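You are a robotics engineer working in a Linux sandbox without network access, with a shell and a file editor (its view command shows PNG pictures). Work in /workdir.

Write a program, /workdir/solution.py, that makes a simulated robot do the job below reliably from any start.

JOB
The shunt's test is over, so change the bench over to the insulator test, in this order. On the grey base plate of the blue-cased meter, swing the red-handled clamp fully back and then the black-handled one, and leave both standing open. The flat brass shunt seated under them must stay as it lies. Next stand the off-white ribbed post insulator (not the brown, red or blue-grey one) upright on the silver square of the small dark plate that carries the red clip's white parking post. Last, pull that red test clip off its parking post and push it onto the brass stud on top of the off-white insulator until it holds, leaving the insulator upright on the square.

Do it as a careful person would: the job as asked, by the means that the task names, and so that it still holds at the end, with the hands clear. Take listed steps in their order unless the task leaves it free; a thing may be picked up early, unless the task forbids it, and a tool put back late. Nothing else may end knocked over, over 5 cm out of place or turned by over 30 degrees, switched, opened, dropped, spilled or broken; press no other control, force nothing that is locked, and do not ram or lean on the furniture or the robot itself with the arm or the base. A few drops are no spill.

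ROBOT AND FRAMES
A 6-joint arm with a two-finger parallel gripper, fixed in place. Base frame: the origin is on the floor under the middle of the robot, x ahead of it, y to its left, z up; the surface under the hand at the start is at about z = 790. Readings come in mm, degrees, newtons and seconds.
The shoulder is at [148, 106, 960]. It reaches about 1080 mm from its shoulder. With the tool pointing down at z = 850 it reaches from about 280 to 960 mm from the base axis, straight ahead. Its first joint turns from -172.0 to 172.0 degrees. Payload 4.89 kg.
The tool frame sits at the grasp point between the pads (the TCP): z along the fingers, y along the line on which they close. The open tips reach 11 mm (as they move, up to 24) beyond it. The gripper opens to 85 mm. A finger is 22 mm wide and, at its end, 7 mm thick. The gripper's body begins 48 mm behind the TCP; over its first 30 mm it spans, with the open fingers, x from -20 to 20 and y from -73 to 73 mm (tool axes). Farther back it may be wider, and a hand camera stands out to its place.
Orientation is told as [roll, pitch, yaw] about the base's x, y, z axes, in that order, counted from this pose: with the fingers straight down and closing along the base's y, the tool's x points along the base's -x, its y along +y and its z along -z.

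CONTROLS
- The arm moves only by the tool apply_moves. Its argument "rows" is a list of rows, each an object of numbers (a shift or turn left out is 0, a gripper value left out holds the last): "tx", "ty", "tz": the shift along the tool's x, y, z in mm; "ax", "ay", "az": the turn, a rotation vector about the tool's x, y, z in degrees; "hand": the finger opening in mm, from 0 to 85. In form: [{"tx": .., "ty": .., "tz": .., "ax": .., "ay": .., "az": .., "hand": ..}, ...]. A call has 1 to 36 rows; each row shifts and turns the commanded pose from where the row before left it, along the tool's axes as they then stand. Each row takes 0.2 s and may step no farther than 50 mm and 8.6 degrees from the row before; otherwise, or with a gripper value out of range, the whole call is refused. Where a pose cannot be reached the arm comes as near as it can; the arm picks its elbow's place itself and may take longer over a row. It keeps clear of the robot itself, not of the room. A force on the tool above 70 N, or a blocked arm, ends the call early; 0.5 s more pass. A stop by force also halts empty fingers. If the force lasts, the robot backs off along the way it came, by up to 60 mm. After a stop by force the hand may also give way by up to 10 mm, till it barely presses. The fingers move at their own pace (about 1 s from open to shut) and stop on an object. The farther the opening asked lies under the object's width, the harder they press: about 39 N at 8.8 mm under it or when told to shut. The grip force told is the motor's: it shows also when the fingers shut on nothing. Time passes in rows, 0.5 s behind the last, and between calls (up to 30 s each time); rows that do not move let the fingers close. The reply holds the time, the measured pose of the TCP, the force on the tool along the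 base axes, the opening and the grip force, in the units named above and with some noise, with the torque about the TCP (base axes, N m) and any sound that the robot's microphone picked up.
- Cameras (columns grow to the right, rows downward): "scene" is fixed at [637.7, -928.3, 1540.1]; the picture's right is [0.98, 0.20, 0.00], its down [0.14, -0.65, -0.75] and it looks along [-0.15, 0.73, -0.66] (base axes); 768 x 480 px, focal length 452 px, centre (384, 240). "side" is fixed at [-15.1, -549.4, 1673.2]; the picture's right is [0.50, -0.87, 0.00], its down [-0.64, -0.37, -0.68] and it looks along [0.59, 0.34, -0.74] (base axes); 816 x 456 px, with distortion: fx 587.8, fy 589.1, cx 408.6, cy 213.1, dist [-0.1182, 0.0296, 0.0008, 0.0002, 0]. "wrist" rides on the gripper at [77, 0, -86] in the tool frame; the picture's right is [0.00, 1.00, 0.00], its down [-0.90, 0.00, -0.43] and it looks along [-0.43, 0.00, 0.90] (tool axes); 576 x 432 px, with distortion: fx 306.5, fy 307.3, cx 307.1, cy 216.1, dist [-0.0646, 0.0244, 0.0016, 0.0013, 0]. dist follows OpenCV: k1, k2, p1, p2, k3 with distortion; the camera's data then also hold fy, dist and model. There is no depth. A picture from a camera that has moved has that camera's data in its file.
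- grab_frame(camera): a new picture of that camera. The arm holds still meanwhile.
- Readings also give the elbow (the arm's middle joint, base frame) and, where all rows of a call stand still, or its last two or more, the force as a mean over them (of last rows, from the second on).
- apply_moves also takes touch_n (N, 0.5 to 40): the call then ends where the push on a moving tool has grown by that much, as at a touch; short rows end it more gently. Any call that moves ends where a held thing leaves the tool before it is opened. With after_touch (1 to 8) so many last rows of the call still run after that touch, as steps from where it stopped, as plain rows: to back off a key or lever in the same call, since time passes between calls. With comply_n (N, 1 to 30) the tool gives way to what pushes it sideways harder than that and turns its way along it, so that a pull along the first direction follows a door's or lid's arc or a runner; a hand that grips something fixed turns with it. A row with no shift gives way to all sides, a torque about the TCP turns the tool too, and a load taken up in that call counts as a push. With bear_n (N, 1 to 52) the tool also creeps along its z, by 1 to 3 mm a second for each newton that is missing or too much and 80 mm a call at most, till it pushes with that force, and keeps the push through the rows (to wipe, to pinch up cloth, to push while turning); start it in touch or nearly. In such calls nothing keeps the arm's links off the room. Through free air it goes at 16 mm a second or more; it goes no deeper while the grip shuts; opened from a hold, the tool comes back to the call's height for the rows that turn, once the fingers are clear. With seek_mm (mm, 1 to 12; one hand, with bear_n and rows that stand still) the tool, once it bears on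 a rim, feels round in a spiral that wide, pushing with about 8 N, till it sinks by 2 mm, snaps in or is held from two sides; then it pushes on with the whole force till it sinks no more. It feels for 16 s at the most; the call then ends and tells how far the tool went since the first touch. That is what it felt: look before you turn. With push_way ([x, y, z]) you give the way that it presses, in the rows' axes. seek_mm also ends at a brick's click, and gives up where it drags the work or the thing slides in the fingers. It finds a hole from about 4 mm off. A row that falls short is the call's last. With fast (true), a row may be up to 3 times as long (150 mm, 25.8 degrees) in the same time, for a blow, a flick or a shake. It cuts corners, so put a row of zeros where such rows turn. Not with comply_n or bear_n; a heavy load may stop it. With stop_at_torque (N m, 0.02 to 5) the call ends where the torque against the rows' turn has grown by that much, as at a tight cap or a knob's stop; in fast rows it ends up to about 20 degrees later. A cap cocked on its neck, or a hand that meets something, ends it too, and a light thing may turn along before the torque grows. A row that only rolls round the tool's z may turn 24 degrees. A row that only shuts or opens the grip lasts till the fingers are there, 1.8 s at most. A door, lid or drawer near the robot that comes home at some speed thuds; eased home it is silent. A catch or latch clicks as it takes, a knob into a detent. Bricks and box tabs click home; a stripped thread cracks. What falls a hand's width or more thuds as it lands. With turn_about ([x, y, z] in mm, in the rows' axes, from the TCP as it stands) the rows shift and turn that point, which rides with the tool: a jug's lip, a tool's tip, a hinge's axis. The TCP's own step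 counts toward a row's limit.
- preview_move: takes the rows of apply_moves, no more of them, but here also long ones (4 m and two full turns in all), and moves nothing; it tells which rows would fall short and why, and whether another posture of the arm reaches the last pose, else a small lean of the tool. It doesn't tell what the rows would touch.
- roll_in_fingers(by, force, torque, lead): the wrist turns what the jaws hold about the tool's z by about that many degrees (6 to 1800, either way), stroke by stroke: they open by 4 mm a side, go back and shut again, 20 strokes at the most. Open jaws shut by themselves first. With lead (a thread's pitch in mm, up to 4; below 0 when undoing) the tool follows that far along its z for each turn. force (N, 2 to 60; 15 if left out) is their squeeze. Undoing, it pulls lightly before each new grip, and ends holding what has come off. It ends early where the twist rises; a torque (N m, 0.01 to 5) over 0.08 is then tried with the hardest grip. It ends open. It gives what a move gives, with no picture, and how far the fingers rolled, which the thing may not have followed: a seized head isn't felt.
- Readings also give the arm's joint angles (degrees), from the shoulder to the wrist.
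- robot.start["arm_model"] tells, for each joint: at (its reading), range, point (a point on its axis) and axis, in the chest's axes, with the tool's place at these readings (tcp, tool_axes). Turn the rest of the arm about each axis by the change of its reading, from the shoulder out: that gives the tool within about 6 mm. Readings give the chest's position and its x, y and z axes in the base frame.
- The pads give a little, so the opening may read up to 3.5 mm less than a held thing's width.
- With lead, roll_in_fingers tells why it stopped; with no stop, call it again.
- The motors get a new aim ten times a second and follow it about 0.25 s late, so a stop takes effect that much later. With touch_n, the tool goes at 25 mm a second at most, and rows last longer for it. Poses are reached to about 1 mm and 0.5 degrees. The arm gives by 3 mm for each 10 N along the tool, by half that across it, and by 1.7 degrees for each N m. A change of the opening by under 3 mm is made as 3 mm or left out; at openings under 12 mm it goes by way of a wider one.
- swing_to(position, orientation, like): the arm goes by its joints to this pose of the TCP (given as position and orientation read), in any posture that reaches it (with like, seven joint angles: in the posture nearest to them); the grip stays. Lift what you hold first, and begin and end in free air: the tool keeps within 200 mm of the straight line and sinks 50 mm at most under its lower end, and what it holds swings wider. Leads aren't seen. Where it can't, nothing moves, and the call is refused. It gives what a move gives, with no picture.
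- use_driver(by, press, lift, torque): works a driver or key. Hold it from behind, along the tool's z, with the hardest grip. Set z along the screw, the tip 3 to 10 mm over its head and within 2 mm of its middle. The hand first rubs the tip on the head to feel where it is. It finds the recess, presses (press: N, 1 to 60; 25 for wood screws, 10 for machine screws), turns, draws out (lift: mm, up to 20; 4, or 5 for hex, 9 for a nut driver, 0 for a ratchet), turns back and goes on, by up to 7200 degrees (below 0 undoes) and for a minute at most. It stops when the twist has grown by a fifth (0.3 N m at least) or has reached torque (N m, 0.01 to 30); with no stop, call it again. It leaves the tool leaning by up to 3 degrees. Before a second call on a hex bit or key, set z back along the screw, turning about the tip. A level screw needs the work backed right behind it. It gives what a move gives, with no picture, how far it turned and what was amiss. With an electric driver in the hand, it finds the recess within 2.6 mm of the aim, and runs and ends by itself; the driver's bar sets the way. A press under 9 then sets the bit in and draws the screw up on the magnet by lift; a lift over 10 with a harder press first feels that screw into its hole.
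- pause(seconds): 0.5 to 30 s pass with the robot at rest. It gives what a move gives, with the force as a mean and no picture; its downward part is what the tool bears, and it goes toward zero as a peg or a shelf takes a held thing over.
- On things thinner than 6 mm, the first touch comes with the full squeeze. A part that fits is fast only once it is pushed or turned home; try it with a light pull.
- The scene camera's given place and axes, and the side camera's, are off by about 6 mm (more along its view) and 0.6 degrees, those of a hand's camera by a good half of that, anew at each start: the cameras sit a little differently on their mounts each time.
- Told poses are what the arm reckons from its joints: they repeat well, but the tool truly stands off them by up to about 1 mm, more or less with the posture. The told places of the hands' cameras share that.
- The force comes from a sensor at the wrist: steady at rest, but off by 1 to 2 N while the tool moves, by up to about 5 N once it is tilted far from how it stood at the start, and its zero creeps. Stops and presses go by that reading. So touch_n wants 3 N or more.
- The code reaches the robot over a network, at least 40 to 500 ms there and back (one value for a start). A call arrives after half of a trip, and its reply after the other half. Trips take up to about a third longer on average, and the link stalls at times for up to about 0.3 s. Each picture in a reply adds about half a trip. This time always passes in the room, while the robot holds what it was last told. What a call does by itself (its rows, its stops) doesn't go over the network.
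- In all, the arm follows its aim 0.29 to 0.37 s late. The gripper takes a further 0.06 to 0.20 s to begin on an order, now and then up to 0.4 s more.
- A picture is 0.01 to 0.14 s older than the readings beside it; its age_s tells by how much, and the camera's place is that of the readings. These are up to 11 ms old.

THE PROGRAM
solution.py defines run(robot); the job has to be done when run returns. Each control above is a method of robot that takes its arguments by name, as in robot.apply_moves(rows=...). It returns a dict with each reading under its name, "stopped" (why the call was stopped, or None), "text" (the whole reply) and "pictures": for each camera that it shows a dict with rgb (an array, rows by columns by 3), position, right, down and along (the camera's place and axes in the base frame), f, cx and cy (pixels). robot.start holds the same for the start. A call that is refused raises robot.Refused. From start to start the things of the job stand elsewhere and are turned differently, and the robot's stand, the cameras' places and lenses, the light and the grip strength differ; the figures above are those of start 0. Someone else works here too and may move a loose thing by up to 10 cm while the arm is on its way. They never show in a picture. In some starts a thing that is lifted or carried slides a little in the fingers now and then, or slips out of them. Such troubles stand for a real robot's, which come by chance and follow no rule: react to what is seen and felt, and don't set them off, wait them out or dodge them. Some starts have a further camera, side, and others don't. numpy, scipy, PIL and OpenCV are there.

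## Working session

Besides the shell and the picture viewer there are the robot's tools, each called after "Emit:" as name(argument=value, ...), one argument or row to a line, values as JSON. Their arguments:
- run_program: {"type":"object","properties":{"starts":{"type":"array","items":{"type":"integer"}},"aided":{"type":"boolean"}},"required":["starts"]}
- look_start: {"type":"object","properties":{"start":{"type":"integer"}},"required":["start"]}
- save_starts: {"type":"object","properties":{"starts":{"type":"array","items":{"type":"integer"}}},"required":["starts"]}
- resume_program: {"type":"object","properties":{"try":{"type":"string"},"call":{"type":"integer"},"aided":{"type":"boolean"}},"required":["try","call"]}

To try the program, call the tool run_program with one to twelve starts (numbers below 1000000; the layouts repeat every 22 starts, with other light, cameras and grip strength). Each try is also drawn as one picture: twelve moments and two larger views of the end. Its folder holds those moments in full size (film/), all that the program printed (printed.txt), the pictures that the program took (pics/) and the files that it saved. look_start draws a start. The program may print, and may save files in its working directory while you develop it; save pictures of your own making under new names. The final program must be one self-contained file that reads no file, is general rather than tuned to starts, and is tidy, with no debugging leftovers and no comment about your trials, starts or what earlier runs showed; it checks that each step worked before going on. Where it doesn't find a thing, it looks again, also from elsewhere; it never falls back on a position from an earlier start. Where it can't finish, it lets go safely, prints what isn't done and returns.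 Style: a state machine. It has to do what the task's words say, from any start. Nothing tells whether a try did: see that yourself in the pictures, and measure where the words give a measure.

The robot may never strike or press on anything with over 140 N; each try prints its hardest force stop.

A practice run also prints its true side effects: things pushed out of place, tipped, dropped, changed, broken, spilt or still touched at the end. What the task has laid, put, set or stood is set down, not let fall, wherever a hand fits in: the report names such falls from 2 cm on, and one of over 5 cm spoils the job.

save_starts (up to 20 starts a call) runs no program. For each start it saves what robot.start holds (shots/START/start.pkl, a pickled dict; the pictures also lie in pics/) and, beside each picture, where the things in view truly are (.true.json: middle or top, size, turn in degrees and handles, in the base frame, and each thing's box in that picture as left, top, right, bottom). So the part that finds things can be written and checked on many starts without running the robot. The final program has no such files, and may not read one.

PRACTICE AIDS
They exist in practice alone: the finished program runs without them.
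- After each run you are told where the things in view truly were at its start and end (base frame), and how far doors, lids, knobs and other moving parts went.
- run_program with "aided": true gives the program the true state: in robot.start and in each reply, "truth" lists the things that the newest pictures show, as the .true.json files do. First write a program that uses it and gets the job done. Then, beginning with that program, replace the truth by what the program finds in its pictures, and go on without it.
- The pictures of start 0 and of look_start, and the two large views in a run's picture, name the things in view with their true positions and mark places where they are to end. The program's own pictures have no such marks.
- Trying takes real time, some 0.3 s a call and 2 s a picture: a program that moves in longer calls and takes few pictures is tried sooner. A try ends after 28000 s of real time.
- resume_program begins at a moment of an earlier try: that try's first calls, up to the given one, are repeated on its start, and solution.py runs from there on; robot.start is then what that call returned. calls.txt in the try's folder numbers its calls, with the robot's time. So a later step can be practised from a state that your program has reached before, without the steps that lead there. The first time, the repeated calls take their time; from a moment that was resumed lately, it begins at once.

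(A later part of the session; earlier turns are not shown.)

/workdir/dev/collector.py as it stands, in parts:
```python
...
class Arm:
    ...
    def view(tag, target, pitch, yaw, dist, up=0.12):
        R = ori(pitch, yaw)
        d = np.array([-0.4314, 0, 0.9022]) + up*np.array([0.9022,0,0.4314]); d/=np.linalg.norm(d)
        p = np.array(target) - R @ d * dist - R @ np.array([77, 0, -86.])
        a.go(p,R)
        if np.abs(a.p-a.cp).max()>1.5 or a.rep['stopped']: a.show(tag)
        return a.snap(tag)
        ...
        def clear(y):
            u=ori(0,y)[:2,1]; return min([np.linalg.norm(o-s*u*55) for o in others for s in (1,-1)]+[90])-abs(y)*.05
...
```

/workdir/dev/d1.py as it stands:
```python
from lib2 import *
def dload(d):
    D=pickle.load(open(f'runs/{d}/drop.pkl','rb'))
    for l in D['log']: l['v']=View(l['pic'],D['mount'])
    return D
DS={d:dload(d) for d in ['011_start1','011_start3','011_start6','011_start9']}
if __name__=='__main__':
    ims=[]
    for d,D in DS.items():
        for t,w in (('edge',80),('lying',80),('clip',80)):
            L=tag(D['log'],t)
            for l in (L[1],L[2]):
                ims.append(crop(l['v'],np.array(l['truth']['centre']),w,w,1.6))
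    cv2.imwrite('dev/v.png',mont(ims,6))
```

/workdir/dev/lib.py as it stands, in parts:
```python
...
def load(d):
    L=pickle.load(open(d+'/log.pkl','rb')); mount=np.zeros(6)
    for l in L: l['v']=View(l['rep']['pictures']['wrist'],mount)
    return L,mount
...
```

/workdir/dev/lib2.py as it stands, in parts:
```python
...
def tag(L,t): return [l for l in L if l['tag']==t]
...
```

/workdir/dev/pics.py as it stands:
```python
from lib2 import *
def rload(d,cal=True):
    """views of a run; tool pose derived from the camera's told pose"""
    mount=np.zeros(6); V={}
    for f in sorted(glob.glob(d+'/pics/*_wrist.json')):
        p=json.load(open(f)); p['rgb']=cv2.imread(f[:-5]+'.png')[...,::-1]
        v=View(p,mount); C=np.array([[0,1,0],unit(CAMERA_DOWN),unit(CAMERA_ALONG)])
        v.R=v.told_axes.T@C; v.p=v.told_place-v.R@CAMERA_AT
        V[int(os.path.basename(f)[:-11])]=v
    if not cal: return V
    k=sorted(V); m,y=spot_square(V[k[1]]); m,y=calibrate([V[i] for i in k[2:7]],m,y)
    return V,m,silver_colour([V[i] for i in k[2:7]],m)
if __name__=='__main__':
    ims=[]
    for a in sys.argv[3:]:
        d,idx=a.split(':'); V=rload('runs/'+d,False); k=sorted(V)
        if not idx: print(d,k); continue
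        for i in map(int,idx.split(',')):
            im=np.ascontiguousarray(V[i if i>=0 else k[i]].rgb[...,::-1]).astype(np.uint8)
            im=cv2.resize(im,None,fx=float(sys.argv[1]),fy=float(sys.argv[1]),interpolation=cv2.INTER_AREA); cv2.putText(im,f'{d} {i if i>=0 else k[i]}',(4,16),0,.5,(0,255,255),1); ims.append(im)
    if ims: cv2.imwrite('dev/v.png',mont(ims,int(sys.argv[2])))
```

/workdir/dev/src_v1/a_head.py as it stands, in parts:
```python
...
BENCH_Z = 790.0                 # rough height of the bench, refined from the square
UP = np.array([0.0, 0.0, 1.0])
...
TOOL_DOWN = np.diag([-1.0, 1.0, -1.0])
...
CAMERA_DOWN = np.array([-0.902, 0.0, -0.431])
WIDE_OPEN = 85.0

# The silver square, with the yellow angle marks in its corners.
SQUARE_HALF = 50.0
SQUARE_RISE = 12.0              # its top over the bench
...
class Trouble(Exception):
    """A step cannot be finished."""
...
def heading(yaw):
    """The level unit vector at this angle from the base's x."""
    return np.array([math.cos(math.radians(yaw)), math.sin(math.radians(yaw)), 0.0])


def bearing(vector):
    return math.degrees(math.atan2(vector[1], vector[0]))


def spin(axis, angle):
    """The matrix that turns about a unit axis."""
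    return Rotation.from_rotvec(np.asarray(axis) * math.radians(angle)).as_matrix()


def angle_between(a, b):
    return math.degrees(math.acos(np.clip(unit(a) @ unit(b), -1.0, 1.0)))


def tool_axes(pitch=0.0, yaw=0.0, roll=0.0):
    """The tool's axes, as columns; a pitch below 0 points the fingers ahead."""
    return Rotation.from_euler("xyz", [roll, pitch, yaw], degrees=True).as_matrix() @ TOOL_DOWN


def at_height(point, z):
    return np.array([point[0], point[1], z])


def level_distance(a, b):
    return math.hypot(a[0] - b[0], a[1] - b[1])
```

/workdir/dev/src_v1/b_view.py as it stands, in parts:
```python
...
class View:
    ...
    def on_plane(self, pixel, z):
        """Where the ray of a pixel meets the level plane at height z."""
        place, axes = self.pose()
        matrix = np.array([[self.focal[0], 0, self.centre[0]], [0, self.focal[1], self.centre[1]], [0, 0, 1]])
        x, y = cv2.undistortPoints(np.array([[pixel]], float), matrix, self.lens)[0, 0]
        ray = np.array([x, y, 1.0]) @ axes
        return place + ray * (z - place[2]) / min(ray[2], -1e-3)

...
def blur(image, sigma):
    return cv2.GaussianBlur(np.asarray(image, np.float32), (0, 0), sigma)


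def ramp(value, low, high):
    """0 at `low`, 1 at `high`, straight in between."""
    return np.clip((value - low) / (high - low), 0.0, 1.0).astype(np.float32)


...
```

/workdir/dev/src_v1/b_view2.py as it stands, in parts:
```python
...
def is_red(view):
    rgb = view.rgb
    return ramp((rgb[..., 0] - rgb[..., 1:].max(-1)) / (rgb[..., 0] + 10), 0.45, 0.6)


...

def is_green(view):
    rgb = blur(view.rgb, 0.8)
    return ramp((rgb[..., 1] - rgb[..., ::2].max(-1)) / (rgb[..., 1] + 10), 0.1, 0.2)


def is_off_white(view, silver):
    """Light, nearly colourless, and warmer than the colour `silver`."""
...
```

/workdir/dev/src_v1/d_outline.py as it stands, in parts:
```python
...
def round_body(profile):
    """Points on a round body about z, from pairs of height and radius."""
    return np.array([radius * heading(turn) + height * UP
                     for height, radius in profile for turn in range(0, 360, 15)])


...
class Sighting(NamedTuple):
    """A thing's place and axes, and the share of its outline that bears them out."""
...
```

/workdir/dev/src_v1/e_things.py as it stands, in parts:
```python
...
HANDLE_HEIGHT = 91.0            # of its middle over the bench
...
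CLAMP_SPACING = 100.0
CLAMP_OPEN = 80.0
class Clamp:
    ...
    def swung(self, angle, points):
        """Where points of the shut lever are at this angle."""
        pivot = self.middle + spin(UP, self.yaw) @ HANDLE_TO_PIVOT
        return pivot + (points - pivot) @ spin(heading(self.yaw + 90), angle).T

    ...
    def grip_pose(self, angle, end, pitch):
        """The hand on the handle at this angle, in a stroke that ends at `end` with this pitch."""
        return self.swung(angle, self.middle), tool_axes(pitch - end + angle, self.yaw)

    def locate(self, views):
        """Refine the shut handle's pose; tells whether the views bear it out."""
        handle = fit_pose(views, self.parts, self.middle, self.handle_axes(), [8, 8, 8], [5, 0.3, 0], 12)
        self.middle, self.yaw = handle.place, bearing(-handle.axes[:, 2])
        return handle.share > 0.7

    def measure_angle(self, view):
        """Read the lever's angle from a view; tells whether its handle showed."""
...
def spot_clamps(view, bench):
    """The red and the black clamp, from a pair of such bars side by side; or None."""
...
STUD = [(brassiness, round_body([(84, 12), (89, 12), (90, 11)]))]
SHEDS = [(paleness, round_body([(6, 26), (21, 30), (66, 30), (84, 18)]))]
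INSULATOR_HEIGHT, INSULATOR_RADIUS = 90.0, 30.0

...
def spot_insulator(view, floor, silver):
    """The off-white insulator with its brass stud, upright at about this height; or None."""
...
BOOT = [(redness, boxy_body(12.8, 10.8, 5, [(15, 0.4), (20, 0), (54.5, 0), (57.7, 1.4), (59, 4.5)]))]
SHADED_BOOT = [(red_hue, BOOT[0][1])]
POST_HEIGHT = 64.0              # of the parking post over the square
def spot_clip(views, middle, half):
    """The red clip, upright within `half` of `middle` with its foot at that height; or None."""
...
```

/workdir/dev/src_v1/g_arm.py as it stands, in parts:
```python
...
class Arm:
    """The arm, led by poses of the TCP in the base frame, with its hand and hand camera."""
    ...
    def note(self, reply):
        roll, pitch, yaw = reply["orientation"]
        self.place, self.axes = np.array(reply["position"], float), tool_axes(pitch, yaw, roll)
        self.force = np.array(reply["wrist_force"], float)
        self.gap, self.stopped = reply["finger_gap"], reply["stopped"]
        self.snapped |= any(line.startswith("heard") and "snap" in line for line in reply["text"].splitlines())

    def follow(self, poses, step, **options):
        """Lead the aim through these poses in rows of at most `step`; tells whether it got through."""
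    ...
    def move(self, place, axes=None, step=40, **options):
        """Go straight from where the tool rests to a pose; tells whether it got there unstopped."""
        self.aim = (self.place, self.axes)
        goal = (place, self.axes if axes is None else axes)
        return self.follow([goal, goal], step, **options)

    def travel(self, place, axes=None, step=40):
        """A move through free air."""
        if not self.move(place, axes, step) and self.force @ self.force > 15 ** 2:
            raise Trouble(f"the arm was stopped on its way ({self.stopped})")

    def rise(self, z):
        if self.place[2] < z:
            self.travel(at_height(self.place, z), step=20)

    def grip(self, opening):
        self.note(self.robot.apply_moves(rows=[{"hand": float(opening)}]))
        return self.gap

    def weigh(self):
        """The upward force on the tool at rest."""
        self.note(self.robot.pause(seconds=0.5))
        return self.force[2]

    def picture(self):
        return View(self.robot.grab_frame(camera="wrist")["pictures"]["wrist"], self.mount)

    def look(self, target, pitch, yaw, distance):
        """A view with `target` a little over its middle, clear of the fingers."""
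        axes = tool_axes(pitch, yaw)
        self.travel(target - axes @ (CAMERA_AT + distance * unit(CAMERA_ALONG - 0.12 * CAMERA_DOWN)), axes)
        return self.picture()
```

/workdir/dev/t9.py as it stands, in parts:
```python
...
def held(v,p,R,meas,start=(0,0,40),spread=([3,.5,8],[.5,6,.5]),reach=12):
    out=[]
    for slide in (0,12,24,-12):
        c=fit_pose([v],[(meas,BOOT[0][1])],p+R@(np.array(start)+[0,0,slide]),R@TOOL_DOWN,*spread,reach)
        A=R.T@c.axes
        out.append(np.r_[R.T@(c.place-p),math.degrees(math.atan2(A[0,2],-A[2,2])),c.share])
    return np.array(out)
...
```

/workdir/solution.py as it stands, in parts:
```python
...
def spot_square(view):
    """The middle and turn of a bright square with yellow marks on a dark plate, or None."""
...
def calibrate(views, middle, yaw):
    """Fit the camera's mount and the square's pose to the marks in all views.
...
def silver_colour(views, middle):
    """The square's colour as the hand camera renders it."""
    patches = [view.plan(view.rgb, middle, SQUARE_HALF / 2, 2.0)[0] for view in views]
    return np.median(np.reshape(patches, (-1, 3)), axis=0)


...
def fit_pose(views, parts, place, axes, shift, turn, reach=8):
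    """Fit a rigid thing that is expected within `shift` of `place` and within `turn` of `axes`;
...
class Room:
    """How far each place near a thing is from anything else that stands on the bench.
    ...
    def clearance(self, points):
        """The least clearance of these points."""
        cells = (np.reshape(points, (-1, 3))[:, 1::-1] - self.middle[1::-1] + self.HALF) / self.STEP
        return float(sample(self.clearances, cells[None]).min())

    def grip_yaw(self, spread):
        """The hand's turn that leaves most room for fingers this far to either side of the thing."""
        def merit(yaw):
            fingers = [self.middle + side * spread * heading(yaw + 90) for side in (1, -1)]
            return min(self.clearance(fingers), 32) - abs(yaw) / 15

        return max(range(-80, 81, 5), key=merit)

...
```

View /workdir/dev/v.png

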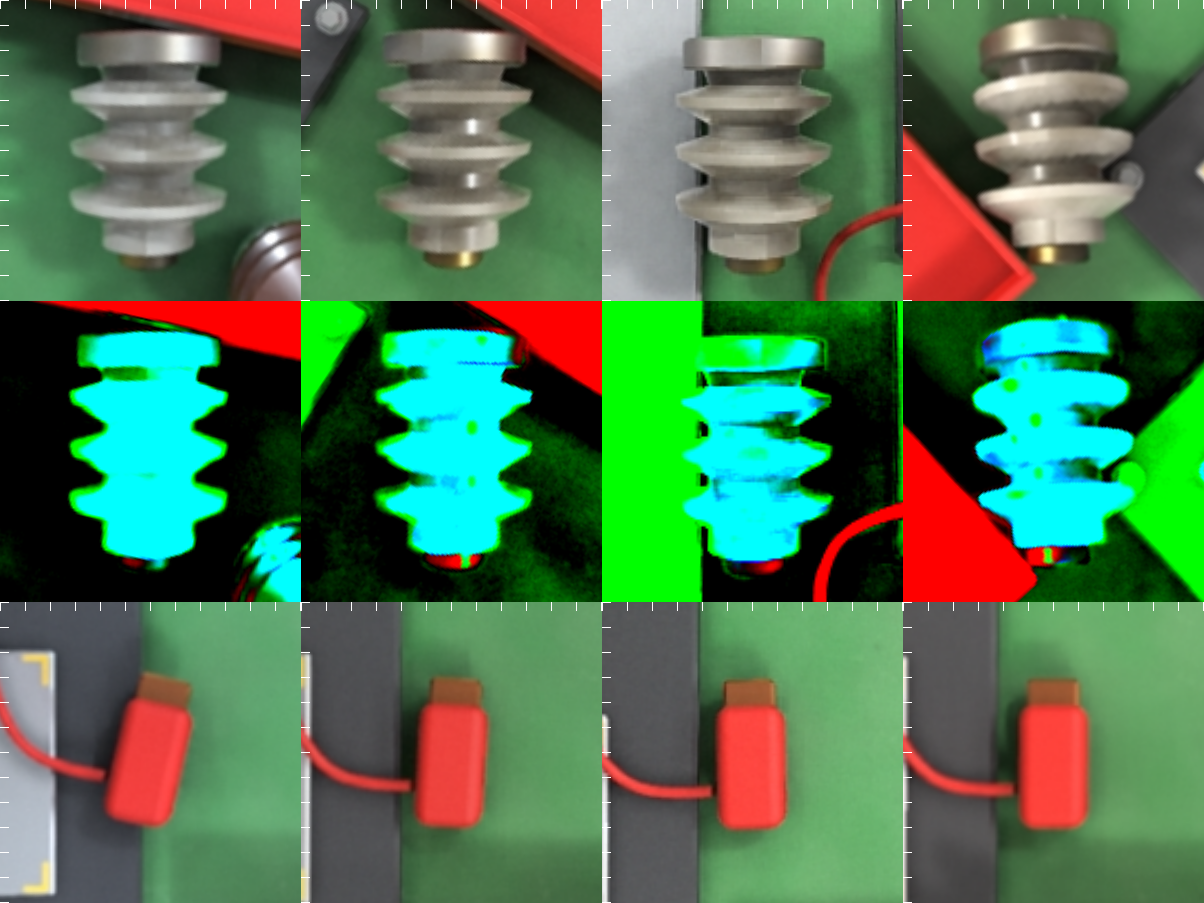

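```bash
cd /workdir && python3 - <<'EOF'
import re
p='src/b_view2.py'; s=open(p).read()
s=s.replace('''def is_green(view):''','''def is_brass(view):
    rgb = view.rgb
    return ramp((rgb[..., :2].min(-1) - rgb[..., 2]) / (rgb[..., 1] + 10), 0.2, 0.35)


def is_green(view):''')
open(p,'w').write(s)
p='src/e_things.py'; s=open(p).read()
s=s.replace("SHEDS = [(paleness, round_body([(6, 26), (21, 30), (66, 30), (84, 18)]))]\n","")
s+='''

# ---------------------------------------------------------------- things that have fallen over

class Kind(NamedTuple):
    """How a loose thing looks from the side and how it is held."""
    name: str
    body: list                  # pairs of height and half width
    brass: list
    radius: float
    opening: float              # of the fingers, to go round it
    gaps: tuple                 # the least and the most that they read on it
    lying_grips: tuple          # how far from its foot the upright and the leaning hand take it


INSULATOR = Kind("insulator", [(0, 28), (11, 28), (12, 19), (17, 19), (24, 31), (31, 18), (38, 18), (45, 31),
                               (52, 18), (59, 18), (66, 31), (73, 18), (84, 18)],
                 [(84, 12), (90, 12)], INSULATOR_RADIUS, 78.0, (34, 64), (45, 47))
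CLIP = Kind("clip", [(10, 10), (13, 13), (56, 13), (59, 10)], [(0, 10), (10, 10)], 12.0, 42.0, (17, 29), (28, 38))


def spot_lying(view, coloured, kind, middle, half):
    """The best match for a thing that lies within `half` of `middle`, with its axis at that height.
    `coloured` tells which pixels have the colour of its body."""
    step = 2.0
    plan, places = view.plan(np.dstack([coloured, is_brass(view)]), middle, half, step)
    ticks = np.arange(-60, 61, step)
    centre = kind.body[-1][0] / 2
    matches = []
    for yaw in range(0, 360, 4):
        c, s = heading(yaw)[:2]
        along, across = centre + ticks[:, None] * c + ticks * s, abs(ticks * c - ticks[:, None] * s)
        shape = np.dstack([ramp(np.interp(along, *zip(*outline), left=-1, right=-1) - across, -1, 1)
                           for outline in (kind.body, kind.brass)])
        fringe = ramp(blur(shape, 2.0), 0.02, 0.15) - shape
        score = cv2.matchTemplate(np.pad(plan, [[len(ticks) // 2] * 2] * 2 + [[0, 0]]),
                                  (shape - fringe) / shape.sum(), cv2.TM_CCORR)
        best = np.unravel_index(np.argmax(score), score.shape)
        matches.append(Sighting(places[best] - centre * heading(yaw), spin(UP, yaw) @ spin([0, 1, 0], 90),
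                                float(score[best])))
    return max(matches, key=lambda thing: thing.share)
'''
open(p,'w').write(s)
EOF
cat > dev/d3.py <<'EOF'
from d1 import *
from pics import rload
for d,D in DS.items():
    for t in ('edge','lying','clip'):
        L=tag(D['log'],t); c=np.array(L[0]['truth']['centre'])
        for kind in (INSULATOR,CLIP):
            if (t,kind.name) in (('clip','insulator'),('lying','clip')): continue
            out=[]
            for i,l in enumerate(L[:3]):
                v=l['v']; col=is_red(v) if kind is CLIP else is_off_white(v,D['silver']); z=790+kind.radius+6
                t0=time.time(); s=spot_lying(v,col,kind,v.on_plane(v.centre,z) if i==0 else at_height(c,z),400 if i==0 else 90)
                out.append(f"{s.share:.2f} {np.round(s.along(45 if kind is INSULATOR else 29.5)-c)[:2]} {bearing(s.axes[:,2]):.0f} ({time.time()-t0:.1f}s)")
            print(d,t,kind.name,' | '.join(out))
EOF
python3 dev/d3.py
```

```text
011_start1 edge insulator 0.64 [-7. -2.] -92 (2.5s) | 0.55 [-10.   7.] 96 (0.3s) | 0.67 [-5.  1.] -112 (0.3s)
011_start1 edge clip 0.64 [-122.  -15.] 180 (2.7s) | 0.05 [42. 20.] 16 (0.3s) | 0.05 [80. 54.] 28 (0.3s)
011_start1 lying insulator 0.81 [ 0. -0.] 12 (2.5s) | 0.83 [-1.  1.] 12 (0.3s) | 0.72 [5. 3.] 16 (0.3s)
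011_start1 clip clip 0.82 [0. 1.] 76 (2.7s) | 0.84 [ 0. -2.] 76 (0.4s) | 0.71 [2. 2.] 76 (0.3s)
011_start3 edge insulator 0.65 [-5. -5.] -88 (3.2s) | 0.59 [ -7. -11.] -68 (0.3s) | 0.66 [11. -7.] 28 (0.3s)
011_start3 edge clip 0.62 [ 381. -170.] 164 (2.7s) | 0.42 [-82.  62.] 88 (0.3s) | 0.55 [-84.   2.] 92 (0.2s)
011_start3 lying insulator 0.82 [-0.  3.] 32 (2.6s) | 0.83 [-1.  2.] 32 (0.3s) | 0.73 [5. 3.] 28 (0.3s)
011_start3 clip clip 0.83 [-1. -1.] 88 (2.6s) | 0.88 [0. 0.] 88 (0.3s) | 0.73 [-4.  0.] 84 (0.3s)
011_start6 edge insulator 0.46 [ 2. -8.] -172 (2.5s) | 0.43 [10. -3.] -84 (0.3s) | 0.53 [ 1. -5.] -156 (0.3s)
011_start6 edge clip 0.66 [-120.  -13.] 180 (2.8s) | 0.04 [ 48. -70.] -136 (0.5s) | 0.05 [ 44. -40.] -172 (0.5s)
011_start6 lying insulator 0.67 [ 3. -1.] -4 (2.7s) | 0.69 [1. 0.] 0 (0.3s) | 0.65 [9. 4.] 8 (0.4s)
011_start6 clip clip 0.84 [-2.  1.] 92 (3.3s) | 0.90 [0. 0.] 92 (0.3s) | 0.71 [-4.  0.] 88 (0.3s)
011_start9 edge insulator 0.62 [-4. -2.] -92 (2.6s) | 0.47 [-9.  7.] 104 (0.3s) | 0.65 [-3.  1.] -112 (0.3s)
011_start9 edge clip 0.63 [ 381. -185.] 168 (2.8s) | 0.05 [ 82. -40.] 48 (0.3s) | 0.05 [ 44. -38.] 172 (0.3s)
011_start9 lying insulator 0.68 [3. 6.] -128 (2.5s) | 0.73 [-0.  2.] -132 (0.3s) | 0.67 [12.  0.] 48 (0.3s)
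011_start9 clip clip 0.83 [-1.  1.] 88 (2.7s) | 0.90 [ 0. -0.] 88 (0.3s) | 0.72 [-2. -0.] 88 (0.3s)
```

```bash
cd /workdir && tail -40 src/e_things.py | head -20; grep -h "" runs/009_start41/calls.txt | wc -l; python3 - <<'EOF'
import pickle
s=pickle.load(open('/workdir/shots/0/start.pkl','rb'))
print([k for k in s]); print(s['joint angles'] if 'joint angles' in s else None); print(s['arm_model'])
EOF
```

```text
# ---------------------------------------------------------------- things that have fallen over

class Kind(NamedTuple):
    """How a loose thing looks from the side and how it is held."""
    name: str
    body: list                  # pairs of height and half width
    brass: list
    radius: float
    opening: float              # of the fingers, to go round it
    gaps: tuple                 # the least and the most that they read on it
    lying_grips: tuple          # how far from its foot the upright and the leaning hand take it


INSULATOR = Kind("insulator", [(0, 28), (11, 28), (12, 19), (17, 19), (24, 31), (31, 18), (38, 18), (45, 31),
                               (52, 18), (59, 18), (66, 31), (73, 18), (84, 18)],
                 [(84, 12), (90, 12)], INSULATOR_RADIUS, 78.0, (34, 64), (45, 47))
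CLIP = Kind("clip", [(10, 10), (13, 13), (56, 13), (59, 10)], [(0, 10), (10, 10)], 12.0, 42.0, (17, 29), (28, 38))


132
['stopped', 'text', 't', 'position', 'orientation', 'wrist_force', 'moment', 'finger_gap', 'gripper_force', 'joint angles', 'elbow', 'chest position', 'chest axes', 'pictures', 'arm_model']
[-39.7, 2.2, 0.0, 86.9, 89.1, 90.1, -39.7]
{'at': [-39.67, 2.18, 0.0, 86.88, 89.09, 90.05, -39.69], 'range': [[-170.0, 170.0], [-95.0, 112.0], [0.0, 0.0], [2.0, 164.0], [-66.0, 273.0], [-170.0, 170.0], [-175.0, 175.0]], 'point': [[60.0, 0.0, 0.0], [148.1, 106.2, 0.0], [148.1, 106.2, 0.0], [76.9, -4.9, 424.7], [378.6, -255.1, 431.1], [459.7, -157.4, 431.1], [536.7, -221.3, 331.2]], 'axis': [[0.0, 0.0, 1.0], [0.6383, 0.7698, 0.0], [0.0, 0.0, 0.0], [0.6383, 0.7698, 0.0], [-0.6383, -0.7698, 0.0], [-0.7698, 0.6383, -0.0005], [-0.0002, -0.001, -1.0]], 'slides': [False, False, False, False, False, False, False], 'tcp': [536.6, -221.5, 189.1], 'tool_axes': [[-1.0, -0.0003, 0.0002], [-0.0003, 1.0, -0.001], [-0.0002, -0.001, -1.0]]}
```

```bash
cd /workdir && python3 - <<'EOF'
import pickle,glob,collections
c=collections.Counter()
for f in glob.glob('runs/00[3-7]*/log.pkl'):
    for l in pickle.load(open(f,'rb')):
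        if l['rep'].get('stopped'): c[str(l['rep']['stopped'])[:110]]+=1
for k,v in c.most_common(12): print(v,k)
EOF
grep -h -i "slip\|stopp" runs/00[3-9]*/printed.txt | cut -c1-160 | sort | uniq -c | sort -rn | head
```

```text
      3 STOP stopped in row 3: the held thing left the tool; the commanded pose is now the measured one
      3    >> stopped in row 3: the held thing left the tool; the commanded pose is now the measured one
      2 STOP stopped in row 3: the force on the tool passed its limit at 94 N (the readings are from after the stop); the commanded pose is now the measured one
      2    >> stopped in row 3: the force on the tool passed its limit at 94 N (the readings are from after the stop); the commanded pose is now the measured one
      1 touch 167.9 [575.2, -9.6, 934.8] [0.1, 0.1, 0.1] e [0. 0. 0.] F [0.6, 0.4, 0.4] gap 21.8 40.9 stopped in row 12: the force on the tool changed by as much as was
      1 touch 155.7 [624.3, 37.1, 935.7] [0.0, 0.1, 0.0] e [0. 0. 0.] F [0.0, -0.9, 0.7] gap 22.0 35.4 stopped in row 12: the force on the tool changed by as much as wa
      1 touch 141.4 [624.0, -11.5, 934.9] [0.1, 0.2, 0.2] e [0. 0. 0.] F [0.0, -0.9, 1.5] gap 22.1 42.2 stopped in row 12: the force on the tool changed by as much as w
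      1 touch 135.8 [623.7, -161.0, 935.5] [-0.1, 0.0, 0.3] e [0. 0. 0.] F [0.6, -0.4, 0.7] gap 22.0 39.3 stopped in row 12: the force on the tool changed by as much as
      1 touch 135.0 [575.1, -110.7, 936.3] [0.1, -0.1, 0.1] e [0. 0. 0.] F [0.5, -0.7, 1.0] gap 22.0 37.9 stopped in row 12: the force on the tool changed by as much as
      1 touch 134.2 [574.7, 39.0, 935.4] [0.3, 0.4, -0.1] e [0. 0. 0.] F [0.2, -0.5, 0.4] gap 22.0 31.5 stopped in row 12: the force on the tool changed by as much as w
```

```bash
cd /workdir && python3 - <<'EOF'
p='src/g_arm.py'; s=open(p).read()
s=s.replace('''        self.gap, self.stopped = reply["finger_gap"], reply["stopped"]
''','''        self.gap, self.stopped = reply["finger_gap"], reply["stopped"]
        self.last_joint = reply["joint angles"][-1]
''')
s=s.replace('''    def grip(self, opening):''','''    def lower(self, z):
        """Go gently down to a height; tells whether something was touched on the way."""
        return not self.move(at_height(self.place, z), step=3, touch_n=6)

    def swivel(self, yaw):
        """Turn the upright hand to this yaw, the way round that the last joint allows."""
        goal = (self.last_joint + bearing(-self.axes[:, 0]) - yaw + 180) % 360 - 180
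        turns = np.linspace(0, np.clip(goal, -LAST_JOINT_END, LAST_JOINT_END) - self.last_joint, 5)
        self.aim = (self.place, self.axes)
        self.follow([(self.place, self.axes @ spin(UP, turn)) for turn in turns], 40)

    def grip(self, opening):''')
open(p,'w').write(s)
p='src/a_head.py'; s=open(p).read()
s=s.replace("WIDE_OPEN = 85.0\n","WIDE_OPEN = 85.0\nLAST_JOINT_END = 172.0\n")
open(p,'w').write(s)
p='src/e_things.py'; s=open(p).read()
s=s.replace("for yaw in range(0, 360, 4):","for yaw in range(0, 360, 5):")
s=s.replace('''    ticks = np.arange(-60, 61, step)
''','''    ticks = np.arange(-60, 61, step)
    plan = np.pad(plan, [[len(ticks) // 2] * 2] * 2 + [[0, 0]])
''').replace('''cv2.matchTemplate(np.pad(plan, [[len(ticks) // 2] * 2] * 2 + [[0, 0]]),
                                  (shape''','''cv2.matchTemplate(plan, (shape''')
open(p,'w').write(s)
EOF
cat > src/h_job.py <<'EOF'

# ---------------------------------------------------------------- the job

class State(Enum):
    FIND_SQUARE = auto()
    FIND_CLAMPS = auto()
    SWING_CLAMP = auto()
    CHECK_CLAMP = auto()
    FIND_INSULATOR = auto()
    GRIP_INSULATOR = auto()
    STAND_INSULATOR = auto()
    RAISE_INSULATOR = auto()
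    CHECK_INSULATOR = auto()
    FIND_CLIP = auto()
    PULL_CLIP = auto()
    RAISE_CLIP = auto()
    SEAT_CLIP = auto()
    CHECK_CLIP = auto()
    DONE = auto()


STEPS = ["open the red clamp", "open the black clamp", "stand the insulator on the square",
         "put the clip on the insulator"]
MOST_VISITS = 8

# Stances of the camera: pitch and yaw of the hand, and distance from the target.
SQUARE_STANCES = [(0, 0, 370), (-15, 75, 300), (-25, 0, 300), (-15, -75, 300), (5, 0, 275)]
CLAMP_STANCES = [(0, 0, 230), (-10, -40, 220), (-25, 20, 220)]
CLIP_STANCES = [(-20, -30, 190), (0, 30, 180)]

# Places on the bench, from the square: to search over, and to lay a fallen thing down.
SEARCH_PLACES = [(-10, 170), (-20, 0), (-20, 340), (-150, 170), (80, 170), (-150, -60), (-20, -170), (-150, 400)]
LAYING_PLACES = [(-135, -60), (-135, -110), (-165, -60), (-165, -110), (-135, -160)]

# A clamp is swung in strokes that turn the hand with it: the lever's angle and the hand's pitch at their ends.
STROKES = [(27, -26), (54, -31), (78, -36)]

INSULATOR_GRIP_HEIGHT = 50.0    # over its foot
INSULATOR_WEIGHT = 3.7
CLIP_GRIP_HEIGHT = 40.0
CLIP_OPENING = 50.0
HARDEST_PUSH = 54.0
LEAN = 45.0                     # of the hand that takes a lying thing to turn it upright


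class Job:
    """One method for each state; each returns the state that follows."""

    def __init__(self, robot):
        self.arm = Arm(robot)
        self.steps_done = 0
        self.square = self.bench = self.silver = self.post = None
        self.clamps = []
        self.insulator = self.room = self.clip = None
        self.held = None        # the kind of thing in the hand,
        self.in_hand = None     # its pose in the tool's axes,
        self.upright = None     # and the axes that it is to have when put down

    def run(self):
        state, visits = State.FIND_SQUARE, Counter()
        try:
            while state is not State.DONE:
                visits[state] += 1
                if visits[state] > MOST_VISITS:
                    raise Trouble(f"{state.name} did not work out in {MOST_VISITS} attempts")
                state = getattr(self, state.name.lower())()
            print("Done: the bench is set up for the insulator test.")
        except (Trouble, self.arm.robot.Refused) as trouble:
            self.let_go()
            print(f"Stopped: {trouble}. Not done: {'; '.join(STEPS[self.steps_done:]) or 'draw the hand clear'}.")

    def on_bench(self, x, y):
        return at_height(self.square + [x, y, 0], self.bench)

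    def holds(self, kind):
        return kind.gaps[0] < self.arm.gap < kind.gaps[1]

    def hand_for(self, foot):
        """The pose of the hand that holds its thing upright with the foot there."""
        axes = self.upright @ self.in_hand.axes.T
        return foot - axes @ self.in_hand.place, axes

    def release(self, opening):
        """Open the fingers and draw them up."""
        self.arm.grip(opening)
        self.held = None
        self.arm.rise(self.bench + 210)

    # ---- the square

    def find_square(self):
        arm = self.arm
        arm.grip(WIDE_OPEN)
        for x, y in itertools.product((580, 680, 480), (-60, 240, -360)):
            arm.mount[:] = 0
            found = spot_square(arm.look(np.array([x, y, BENCH_Z]), -5, 0, 460))
            if found is None:
                continue
            views = [arm.look(found[0], *stance) for stance in SQUARE_STANCES]
            found = calibrate(views, *found)
            if found is not None:
                self.square, self.bench = found[0], found[0][2] - SQUARE_RISE
                self.silver = silver_colour(views, self.square)
                return State.FIND_CLAMPS
        raise Trouble("the silver square was not found")

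    # ---- the clamps

    def find_clamps(self):
        arm = self.arm
        for x, y in itertools.product((-30, -130), (-380, -560, -230, 230, 400, 570)):
            arm.rise(self.bench + 230)
            clamps = spot_clamps(arm.look(self.on_bench(x, y) + HANDLE_HEIGHT * UP, 0, 0, 290), self.bench)
            if clamps is None:
                continue
            red, black = clamps
            views = [arm.look((red.middle + black.middle) / 2, pitch, yaw + red.yaw, distance)
                     for pitch, yaw, distance in CLAMP_STANCES]
            if (red.locate(views) and black.locate(views)
                    and abs(np.linalg.norm(red.middle - black.middle) - CLAMP_SPACING) < 6):
                self.clamps = clamps
                return State.SWING_CLAMP
        raise Trouble("the clamps were not found")

    def swing_clamp(self):
        arm, clamp = self.arm, self.clamps[0]
        strokes = [stroke for stroke in STROKES[:-1] if stroke[0] > clamp.angle + 3] + STROKES[-1:]
        arm.grip(45)
        place, axes = clamp.grip_pose(clamp.angle, *strokes[0])
        arm.travel(place - 80 * axes[:, 2] + 50 * UP, axes)
        arm.travel(place - 50 * axes[:, 2])
        going = arm.move(place, axes, 15, touch_n=8)
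        for stroke in strokes:
            if not (going and arm.follow([clamp.grip_pose(clamp.angle, *stroke)], 15) and 12 < arm.grip(0) < 24):
                break
            angles = np.linspace(clamp.angle, stroke[0], 12)[1:]
            going = arm.follow([clamp.grip_pose(angle, *stroke) for angle in angles], 15)
            clamp.angle = stroke[0]
            if going and stroke is STROKES[-1]:
                angles = np.arange(stroke[0] + 0.5, CLAMP_OPEN + 5, 0.5)
                arm.follow([clamp.grip_pose(angle, *stroke) for angle in angles], 15, touch_n=12)
            arm.grip(45)
        arm.grip(45)
        arm.travel(arm.place - 70 * arm.axes[:, 2], step=20)
        arm.travel(at_height(arm.place - 35 * heading(clamp.yaw), self.bench + 245), tool_axes(-30, clamp.yaw))
        return State.CHECK_CLAMP

    def check_clamp(self):
        arm, clamp = self.arm, self.clamps[0]
        seen = clamp.measure_angle(arm.picture())
        arm.travel(arm.place - 60 * heading(clamp.yaw))
        halfway = clamp.swung(CLAMP_OPEN / 2, clamp.middle)
        if not (seen or any(clamp.measure_angle(arm.look(halfway, -25, clamp.yaw + yaw, 300)) for yaw in (0, 25, -25))):
            raise Trouble(f"the {clamp.name} handle was lost from sight")
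        print(f"The {clamp.name} clamp stands at {clamp.angle:.0f} degrees.")
        if clamp.angle > CLAMP_OPEN - 2:
            self.steps_done += 1
            self.clamps.pop(0)
        return State.SWING_CLAMP if self.clamps else State.FIND_INSULATOR

    # ---- the insulator

    def inspect_insulator(self, near, views=()):
        """Measure the insulator from close by, and the room round it; tells whether it stands there."""
        arm = self.arm
        for _ in range(3):
            above = arm.look(near + INSULATOR_HEIGHT * UP, 12, 0, 230)
            first = spot_insulator(above, near[2], self.silver)
            if first is None:
                return False
            aslant = arm.look(first.along(INSULATOR_HEIGHT), -8, 0, 190)
            second = spot_insulator(aslant, near[2], self.silver)
            near = (second or first).place
            found = fit_pose([above, aslant], STUD, first.place, np.eye(3), [4, 4, 8], [0, 0, 0], 12)
            if second and found.share > 0.8 and -4 < found.place[2] - self.bench < SQUARE_RISE + 5:
                self.insulator = found
                self.room = Room([above, aslant, *views], found.place, INSULATOR_RADIUS + 8, self.square)
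                return True
        return False

    def find_insulator(self):
        arm = self.arm
        self.steps_done = 2
        self.release(WIDE_OPEN)
        for x, y in SEARCH_PLACES:
            view = arm.look(self.on_bench(x, y), 0, 0, 370)
            seen = spot_insulator(view, self.bench, self.silver)
            if seen and self.inspect_insulator(seen.place, [view]):
                return State.GRIP_INSULATOR
        self.insulator = self.find_lying(INSULATOR, lambda view: is_off_white(view, self.silver))
        return State.RAISE_INSULATOR

    def grip_insulator(self):
        arm, foot = self.arm, self.insulator.place

        def still_there(share, slack):
            seen = fit_pose([arm.picture()], STUD, foot, np.eye(3), [6, 6, 0], [0, 0, 0])
            return seen.share > share and level_distance(seen.place, foot) < slack

        axes = tool_axes(0, self.room.grip_yaw(52))
        arm.travel(foot + (INSULATOR_HEIGHT + 35) * UP, axes)
        if not (still_there(0.75, 3) and arm.move(foot + 75 * UP, axes, 10, touch_n=6) and still_there(0.4, 4)
                and arm.move(foot + INSULATOR_GRIP_HEIGHT * UP, axes, 10, touch_n=6) and 54 < arm.grip(0) < 64):
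            print("The insulator is not between the fingers.")
            return State.FIND_INSULATOR
        self.held = INSULATOR
        return State.STAND_INSULATOR

    def stand_insulator(self):
        arm = self.arm
        route = self.room.route(self.square, 2 * INSULATOR_RADIUS + 12)
        z = self.bench + INSULATOR_GRIP_HEIGHT + (40 if route else INSULATOR_HEIGHT + 35)
        corner, goal = (at_height(place, z) for place in route or (arm.place, self.square))
        if not (arm.move(at_height(arm.place, z), step=6) and self.holds(INSULATOR)
                and arm.follow([(corner, arm.axes), (goal, tool_axes()), (goal, tool_axes())], 12)):
            print("The insulator did not come along.")
        self.set_down()
        return State.CHECK_INSULATOR

    def raise_insulator(self):
        if not self.turn_upright(INSULATOR, self.insulator):
            return State.FIND_INSULATOR
        self.arm.travel(*self.hand_for(self.square + 30 * UP), 12)
        self.set_down()
        return State.CHECK_INSULATOR

    def set_down(self):
        """Lower the held thing till it rests, if it is still held, and draw the hand off it."""
        if self.holds(self.held):
            self.arm.lower(self.bench)
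        self.release(WIDE_OPEN if self.held is INSULATOR else CLIP_OPENING)

    def check_insulator(self):
        self.steps_done = 2
        if not self.inspect_insulator(at_height(self.arm.place, self.square[2])):
            return State.FIND_INSULATOR
        foot = self.insulator.place
        if level_distance(foot, self.square) > 14 or abs(foot[2] - self.square[2]) > 4:
            return State.GRIP_INSULATOR
        print("The insulator stands on the square.")
        self.steps_done = 3
        return State.FIND_CLIP

    # ---- the clip

    def find_clip(self):
        arm = self.arm
        level = self.square + POST_HEIGHT * UP
        for yaw in (0, 40, -40):
            views = [arm.look(level, pitch, yaw, 300) for pitch in (8, -15)]
            seen = spot_clip(views, level, 200)
            if seen is None or level_distance(seen.place, self.square) < SQUARE_HALF:
                continue
            views = [arm.look(seen.along(CLIP_GRIP_HEIGHT), *stance) for stance in CLIP_STANCES]
            clip = spot_clip(views, seen.place, 24)
            if clip and clip.share > 0.7:
                self.clip, self.post = clip, clip.place
                return State.PULL_CLIP
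        self.clip = self.find_lying(CLIP, is_red)
        return State.RAISE_CLIP

    def pull_clip(self):
        arm, clip = self.arm, self.clip
        self.in_hand = Sighting(CLIP_GRIP_HEIGHT * UP, TOOL_DOWN, 1.0)
        self.upright = spin(UP, (clip.yaw + 90) % 180 - 90)
        arm.grip(CLIP_OPENING)
        arm.travel(*self.hand_for(clip.place + 55 * UP))
        if arm.move(*self.hand_for(clip.place), 10, touch_n=6) and 17 < arm.grip(0) < 25:
            self.held = CLIP
            if arm.move(*self.hand_for(clip.place + 60 * UP), 4) and self.see_held_clip(arm.picture()):
                return State.SEAT_CLIP
        print("The clip did not come along.")
        self.release(CLIP_OPENING)
        return State.FIND_CLIP

    def raise_clip(self):
        if not (self.turn_upright(CLIP, self.clip) and self.see_held_clip(self.arm.picture())):
            self.release(CLIP_OPENING)
            return State.FIND_CLIP
        return State.SEAT_CLIP

    def see_held_clip(self, view):
        """Note how the clip sits in the hand; tells whether it does."""
        arm = self.arm
        place, axes = arm.place + arm.axes @ self.in_hand.place, arm.axes @ self.in_hand.axes
        closing = abs(self.in_hand.axes[1])
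        shift, turn = np.array([3, 3, 8]) - 2.5 * closing, 0.5 + 5.5 * closing
        clip = max((fit_pose([view], SHADED_BOOT, place - slide * axes[:, 2], axes, shift, turn, 12)
                    for slide in (0, 12, 24, -10)), key=lambda clip: clip.share)
        if clip.share > 0.7:
            self.in_hand = Sighting(arm.axes.T @ (clip.place - arm.place), arm.axes.T @ clip.axes, clip.share)
        return self.holds(CLIP)

    def seat_clip(self):
        arm = self.arm
        ahead = np.cross(arm.axes[:, 1], UP)
        arm.travel(*self.hand_for(self.insulator.along(INSULATOR_HEIGHT + 35) + 25 * ahead), 12)
        view = arm.picture()
        if not self.see_held_clip(view):
            print("The clip slipped out.")
            self.release(CLIP_OPENING)
            return State.CHECK_INSULATOR
        seen = fit_pose([view], STUD, self.insulator.place, np.eye(3), [5, 5, 0], [0, 0, 0])
        if seen.share < 0.7:
            print("The insulator is not where it was.")
            self.park_clip()
            return State.FIND_INSULATOR
        self.insulator = seen
        if not self.push_clip(seen.along(INSULATOR_HEIGHT)):
            print("The clip did not take on the stud.")
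            return State.SEAT_CLIP
        self.release(CLIP_OPENING)
        return State.CHECK_CLIP

    def push_clip(self, seat):
        """Push the held clip down on a stud; tells whether it holds there.  If not, it ends over the stud."""
        arm = self.arm
        place, axes = self.hand_for(seat)
        arm.travel(place + 30 * UP, axes, 12)
        arm.travel(place + 8 * UP, axes, 6)
        free, arm.snapped = arm.weigh(), False
        if not arm.move(place - 5 * UP, axes, 2, touch_n=4):
            while not arm.snapped and arm.force[2] - free < HARDEST_PUSH and arm.place[2] > place[2] - 12:
                if not arm.follow([(arm.aim[0] - 2 * UP, axes)], 2):
                    break
            arm.follow([(at_height(arm.aim[0], arm.place[2]), axes)], 4)
            if arm.snapped or self.clip_resists(free):
                return True
        arm.travel(place + 30 * UP, axes, 6)
        return False

    def clip_resists(self, free):
        """Try the pushed clip with a light pull; `free` is the upward force on the tool in the air."""
        arm, place = self.arm, self.arm.place
        arm.move(place + 6 * UP, step=1)
        resists = free - arm.weigh() > 0.6 * INSULATOR_WEIGHT
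        if resists:
            arm.lower(place[2])
        return resists

    def park_clip(self):
        """Put the held clip back on its post, or else down on the bench."""
        arm, high = self.arm, (INSULATOR_HEIGHT + SQUARE_RISE + 35) * UP
        arm.rise(self.hand_for(self.bench * UP + high)[0][2])
        if self.post is not None:
            arm.travel(*self.hand_for(at_height(self.post, self.bench) + high), 12)
            if any(self.see_held_clip(arm.picture()) and self.push_clip(self.post) for _ in range(3)):
                self.release(CLIP_OPENING)
                return
        arm.travel(*self.hand_for(self.on_bench(*LAYING_PLACES[0]) + high), 12)
        self.set_down()

    def check_clip(self):
        arm, stud = self.arm, self.insulator.along(INSULATOR_HEIGHT)
        for turn in (0, 25, -25):
            views = [arm.look(stud + 20 * UP, pitch, yaw + turn, distance + 30) for pitch, yaw, distance in CLIP_STANCES]
            clip = fit_pose(views, BOOT, stud, self.upright, [5, 5, 5], [5, 5, 10])
            if clip.share > 0.6 and clip.tilt < 15 and np.linalg.norm(clip.place - stud) < 8:
                print("The clip sits on the insulator.")
                self.steps_done = 4
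                arm.travel(self.on_bench(-80, 0) + 300 * UP, tool_axes())
                return State.DONE
        return State.FIND_INSULATOR

    # ---- things that have fallen over

    def find_lying(self, kind, coloured):
        """Search the bench for a lying thing; `coloured(view)` marks the pixels of its colour."""
        arm, z = self.arm, self.bench + kind.radius + SQUARE_RISE / 2
        for x, y in sorted(SEARCH_PLACES, key=lambda place: math.hypot(*place)):
            view = arm.look(self.on_bench(x, y), 0, 0, 370)
            seen = spot_lying(view, coloured(view), kind, view.on_plane(view.centre, z), 300)
            if seen.share > 0.5:
                middle = seen.along(kind.lying_grips[0])
                view = arm.look(middle, 12, 0, 280)
                seen = spot_lying(view, coloured(view), kind, middle, 90)
                if seen.share > 0.62:
                    print(f"The {kind.name} has fallen over.")
                    return seen
        raise Trouble(f"the {kind.name} was not found")

    def laying_place(self, kind, thing):
        """A clear place on the bench for this lying thing."""
        views = [self.arm.look(self.on_bench(*LAYING_PLACES[0]), pitch, 0, 330) for pitch in (10, -10)]
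        room = Room(views, thing.along(kind.lying_grips[0]), kind.body[-1][0] / 2 + 18, self.square)
        places = [self.on_bench(x, y) for x, y in LAYING_PLACES]
        return max(places, key=lambda place: min(room.clearance(place), 60))

    def take_lying(self, kind, z):
        """Lower the open fingers round a thing whose axis is at this height, and shut them."""
        arm = self.arm
        if arm.lower(z):
            arm.travel(arm.place + 3 * UP)
        if arm.place[2] < z + 28:
            arm.grip(0)
        self.held = kind if self.holds(kind) else None
        return self.held is kind

    def turn_upright(self, kind, thing):
        """Get a lying thing upright in the hand; tells whether that worked.  The hand lays it on a
        clear place, takes it anew there leaning to its top end, lifts it and leans the other way."""
        arm, high, yaw = self.arm, self.bench + 160, -90
        spot = self.laying_place(kind, thing)
        arm.grip(kind.opening)
        arm.travel(at_height(thing.along(kind.lying_grips[0]), high + 30), tool_axes())
        arm.swivel(bearing(thing.axes[:, 2]))
        if not self.take_lying(kind, thing.place[2] - SQUARE_RISE / 3):
            return False
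        arm.move(at_height(arm.place, high), step=5, touch_n=12)
        arm.swivel(yaw)
        arm.travel(at_height(spot, high), tool_axes(0, yaw), 20)
        if not (self.holds(kind) and arm.lower(self.bench)):
            return False

        turn = spin(UP, 90 if kind is CLIP and arm.gap > 24 else 0)
        foot = spot - kind.lying_grips[0] * heading(yaw) + kind.radius * UP
        grip = foot + kind.lying_grips[1] * heading(yaw)
        arm.grip(kind.opening)
        arm.travel(at_height(grip, self.bench + 45), tool_axes(LEAN, yaw))
        if not self.take_lying(kind, foot[2]):
            return False
        self.in_hand = Sighting(arm.axes.T @ (foot - arm.place), tool_axes(LEAN - 90).T @ turn, 1.0)
        self.upright = turn
        arm.rise(self.bench + 100)
        over = self.on_bench(-95, -50) + 175 * UP
        arm.travel(over, tool_axes(0, yaw / 2), 20)
        arm.travel(over, tool_axes(LEAN - 90))
        return self.holds(kind)

    # ---- giving up

    def let_go(self):
        """Put down what the hand holds, and draw it clear."""
        arm = self.arm
        try:
            if self.held is CLIP and self.holds(CLIP):
                self.park_clip()
            elif self.held:
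                self.set_down()
            arm.grip(max(arm.gap, CLIP_OPENING))
            arm.move(arm.place - 60 * arm.axes[:, 2], step=10, touch_n=10)
        except (Trouble, arm.robot.Refused) as trouble:
            print(f"The hand could not be drawn clear: {trouble}.")


def run(robot):
    Job(robot).run()
EOF
cat > dev/inject.py <<'EOF'

np.set_printoptions(precision=1, suppress=True, legacy="1.25")
MODE = "@MODE@"
class Dev(Job):
    dropped = 0
    def __getattribute__(self, n):
        a = object.__getattribute__(self, n)
        if n.upper() in State.__members__: print(n.upper(), end=" ")
        return a
    def find_clamps(self):
        self.rng = np.random.default_rng(int(self.arm.robot.start['pictures']['wrist']['rgb'].astype(int).sum()))
        return State.FIND_INSULATOR
    def stand_insulator(self):
        arm, P, rng = self.arm, self.square, self.rng
        if not self.dropped & 1 and ("I" in MODE or "E" in MODE):
            self.dropped |= 1
            arm.rise(self.bench + 175)
            if "E" in MODE:
                spot = at_height(P + [rng.uniform(-60, 0), 82 + rng.uniform(0, 25), 0], self.bench + 90); axes = tool_axes()
            else:
                spot = at_height(P + [-10, rng.uniform(10, 70), 0], self.bench + 66); axes = tool_axes(-45 if rng.random() < .5 else 42, rng.uniform(-70, 70))
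            arm.travel(at_height(spot, arm.place[2]), axes); arm.travel(spot, step=10); arm.grip(85); arm.grip(85)
            self.release(85)
            return State.CHECK_INSULATOR
        return Job.stand_insulator(self)
    def seat_clip(self):
        arm, rng = self.arm, self.rng
        if not self.dropped & 2 and "C" in MODE:
            self.dropped |= 2
            arm.travel(arm.place + [rng.uniform(-10, 10), rng.uniform(-10, 90), 0]); arm.grip(50); arm.weigh(); arm.grip(0)
        return Job.seat_clip(self)
    def see_held_clip(self, view):
        old = self.in_hand; r = Job.see_held_clip(self, view); n = self.in_hand
        print("held", old.axes.T @ (n.place - old.place), round(angle_between(old.axes[:, 2], n.axes[:, 2]), 1), round(n.share, 2) if n is not old else None, self.arm.gap)
        return r
    def take_lying(self, kind, z):
        r = Job.take_lying(self, kind, z); print("take", self.arm.place - self.square, self.arm.gap); return r
    def push_clip(self, seat):
        place = self.hand_for(seat)[0]; r = Job.push_clip(self, seat); print("push", self.arm.place - place, self.arm.snapped, r); return r
    def find_lying(self, kind, col):
        s = Job.find_lying(self, kind, col); print("lying", s.along(kind.lying_grips[0]) - self.square, round(bearing(s.axes[:, 2])), round(s.share, 2)); return s
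def run(robot):
    Dev(robot).run()
EOF
cat > dev/inj.sh <<'EOF'
#!/bin/sh
cd /workdir; dev/build.sh && sed "s/@MODE@/$1/" dev/inject.py >> solution.py
EOF
chmod +x dev/inj.sh; dev/inj.sh IC
```

```text
1122 solution.py
```

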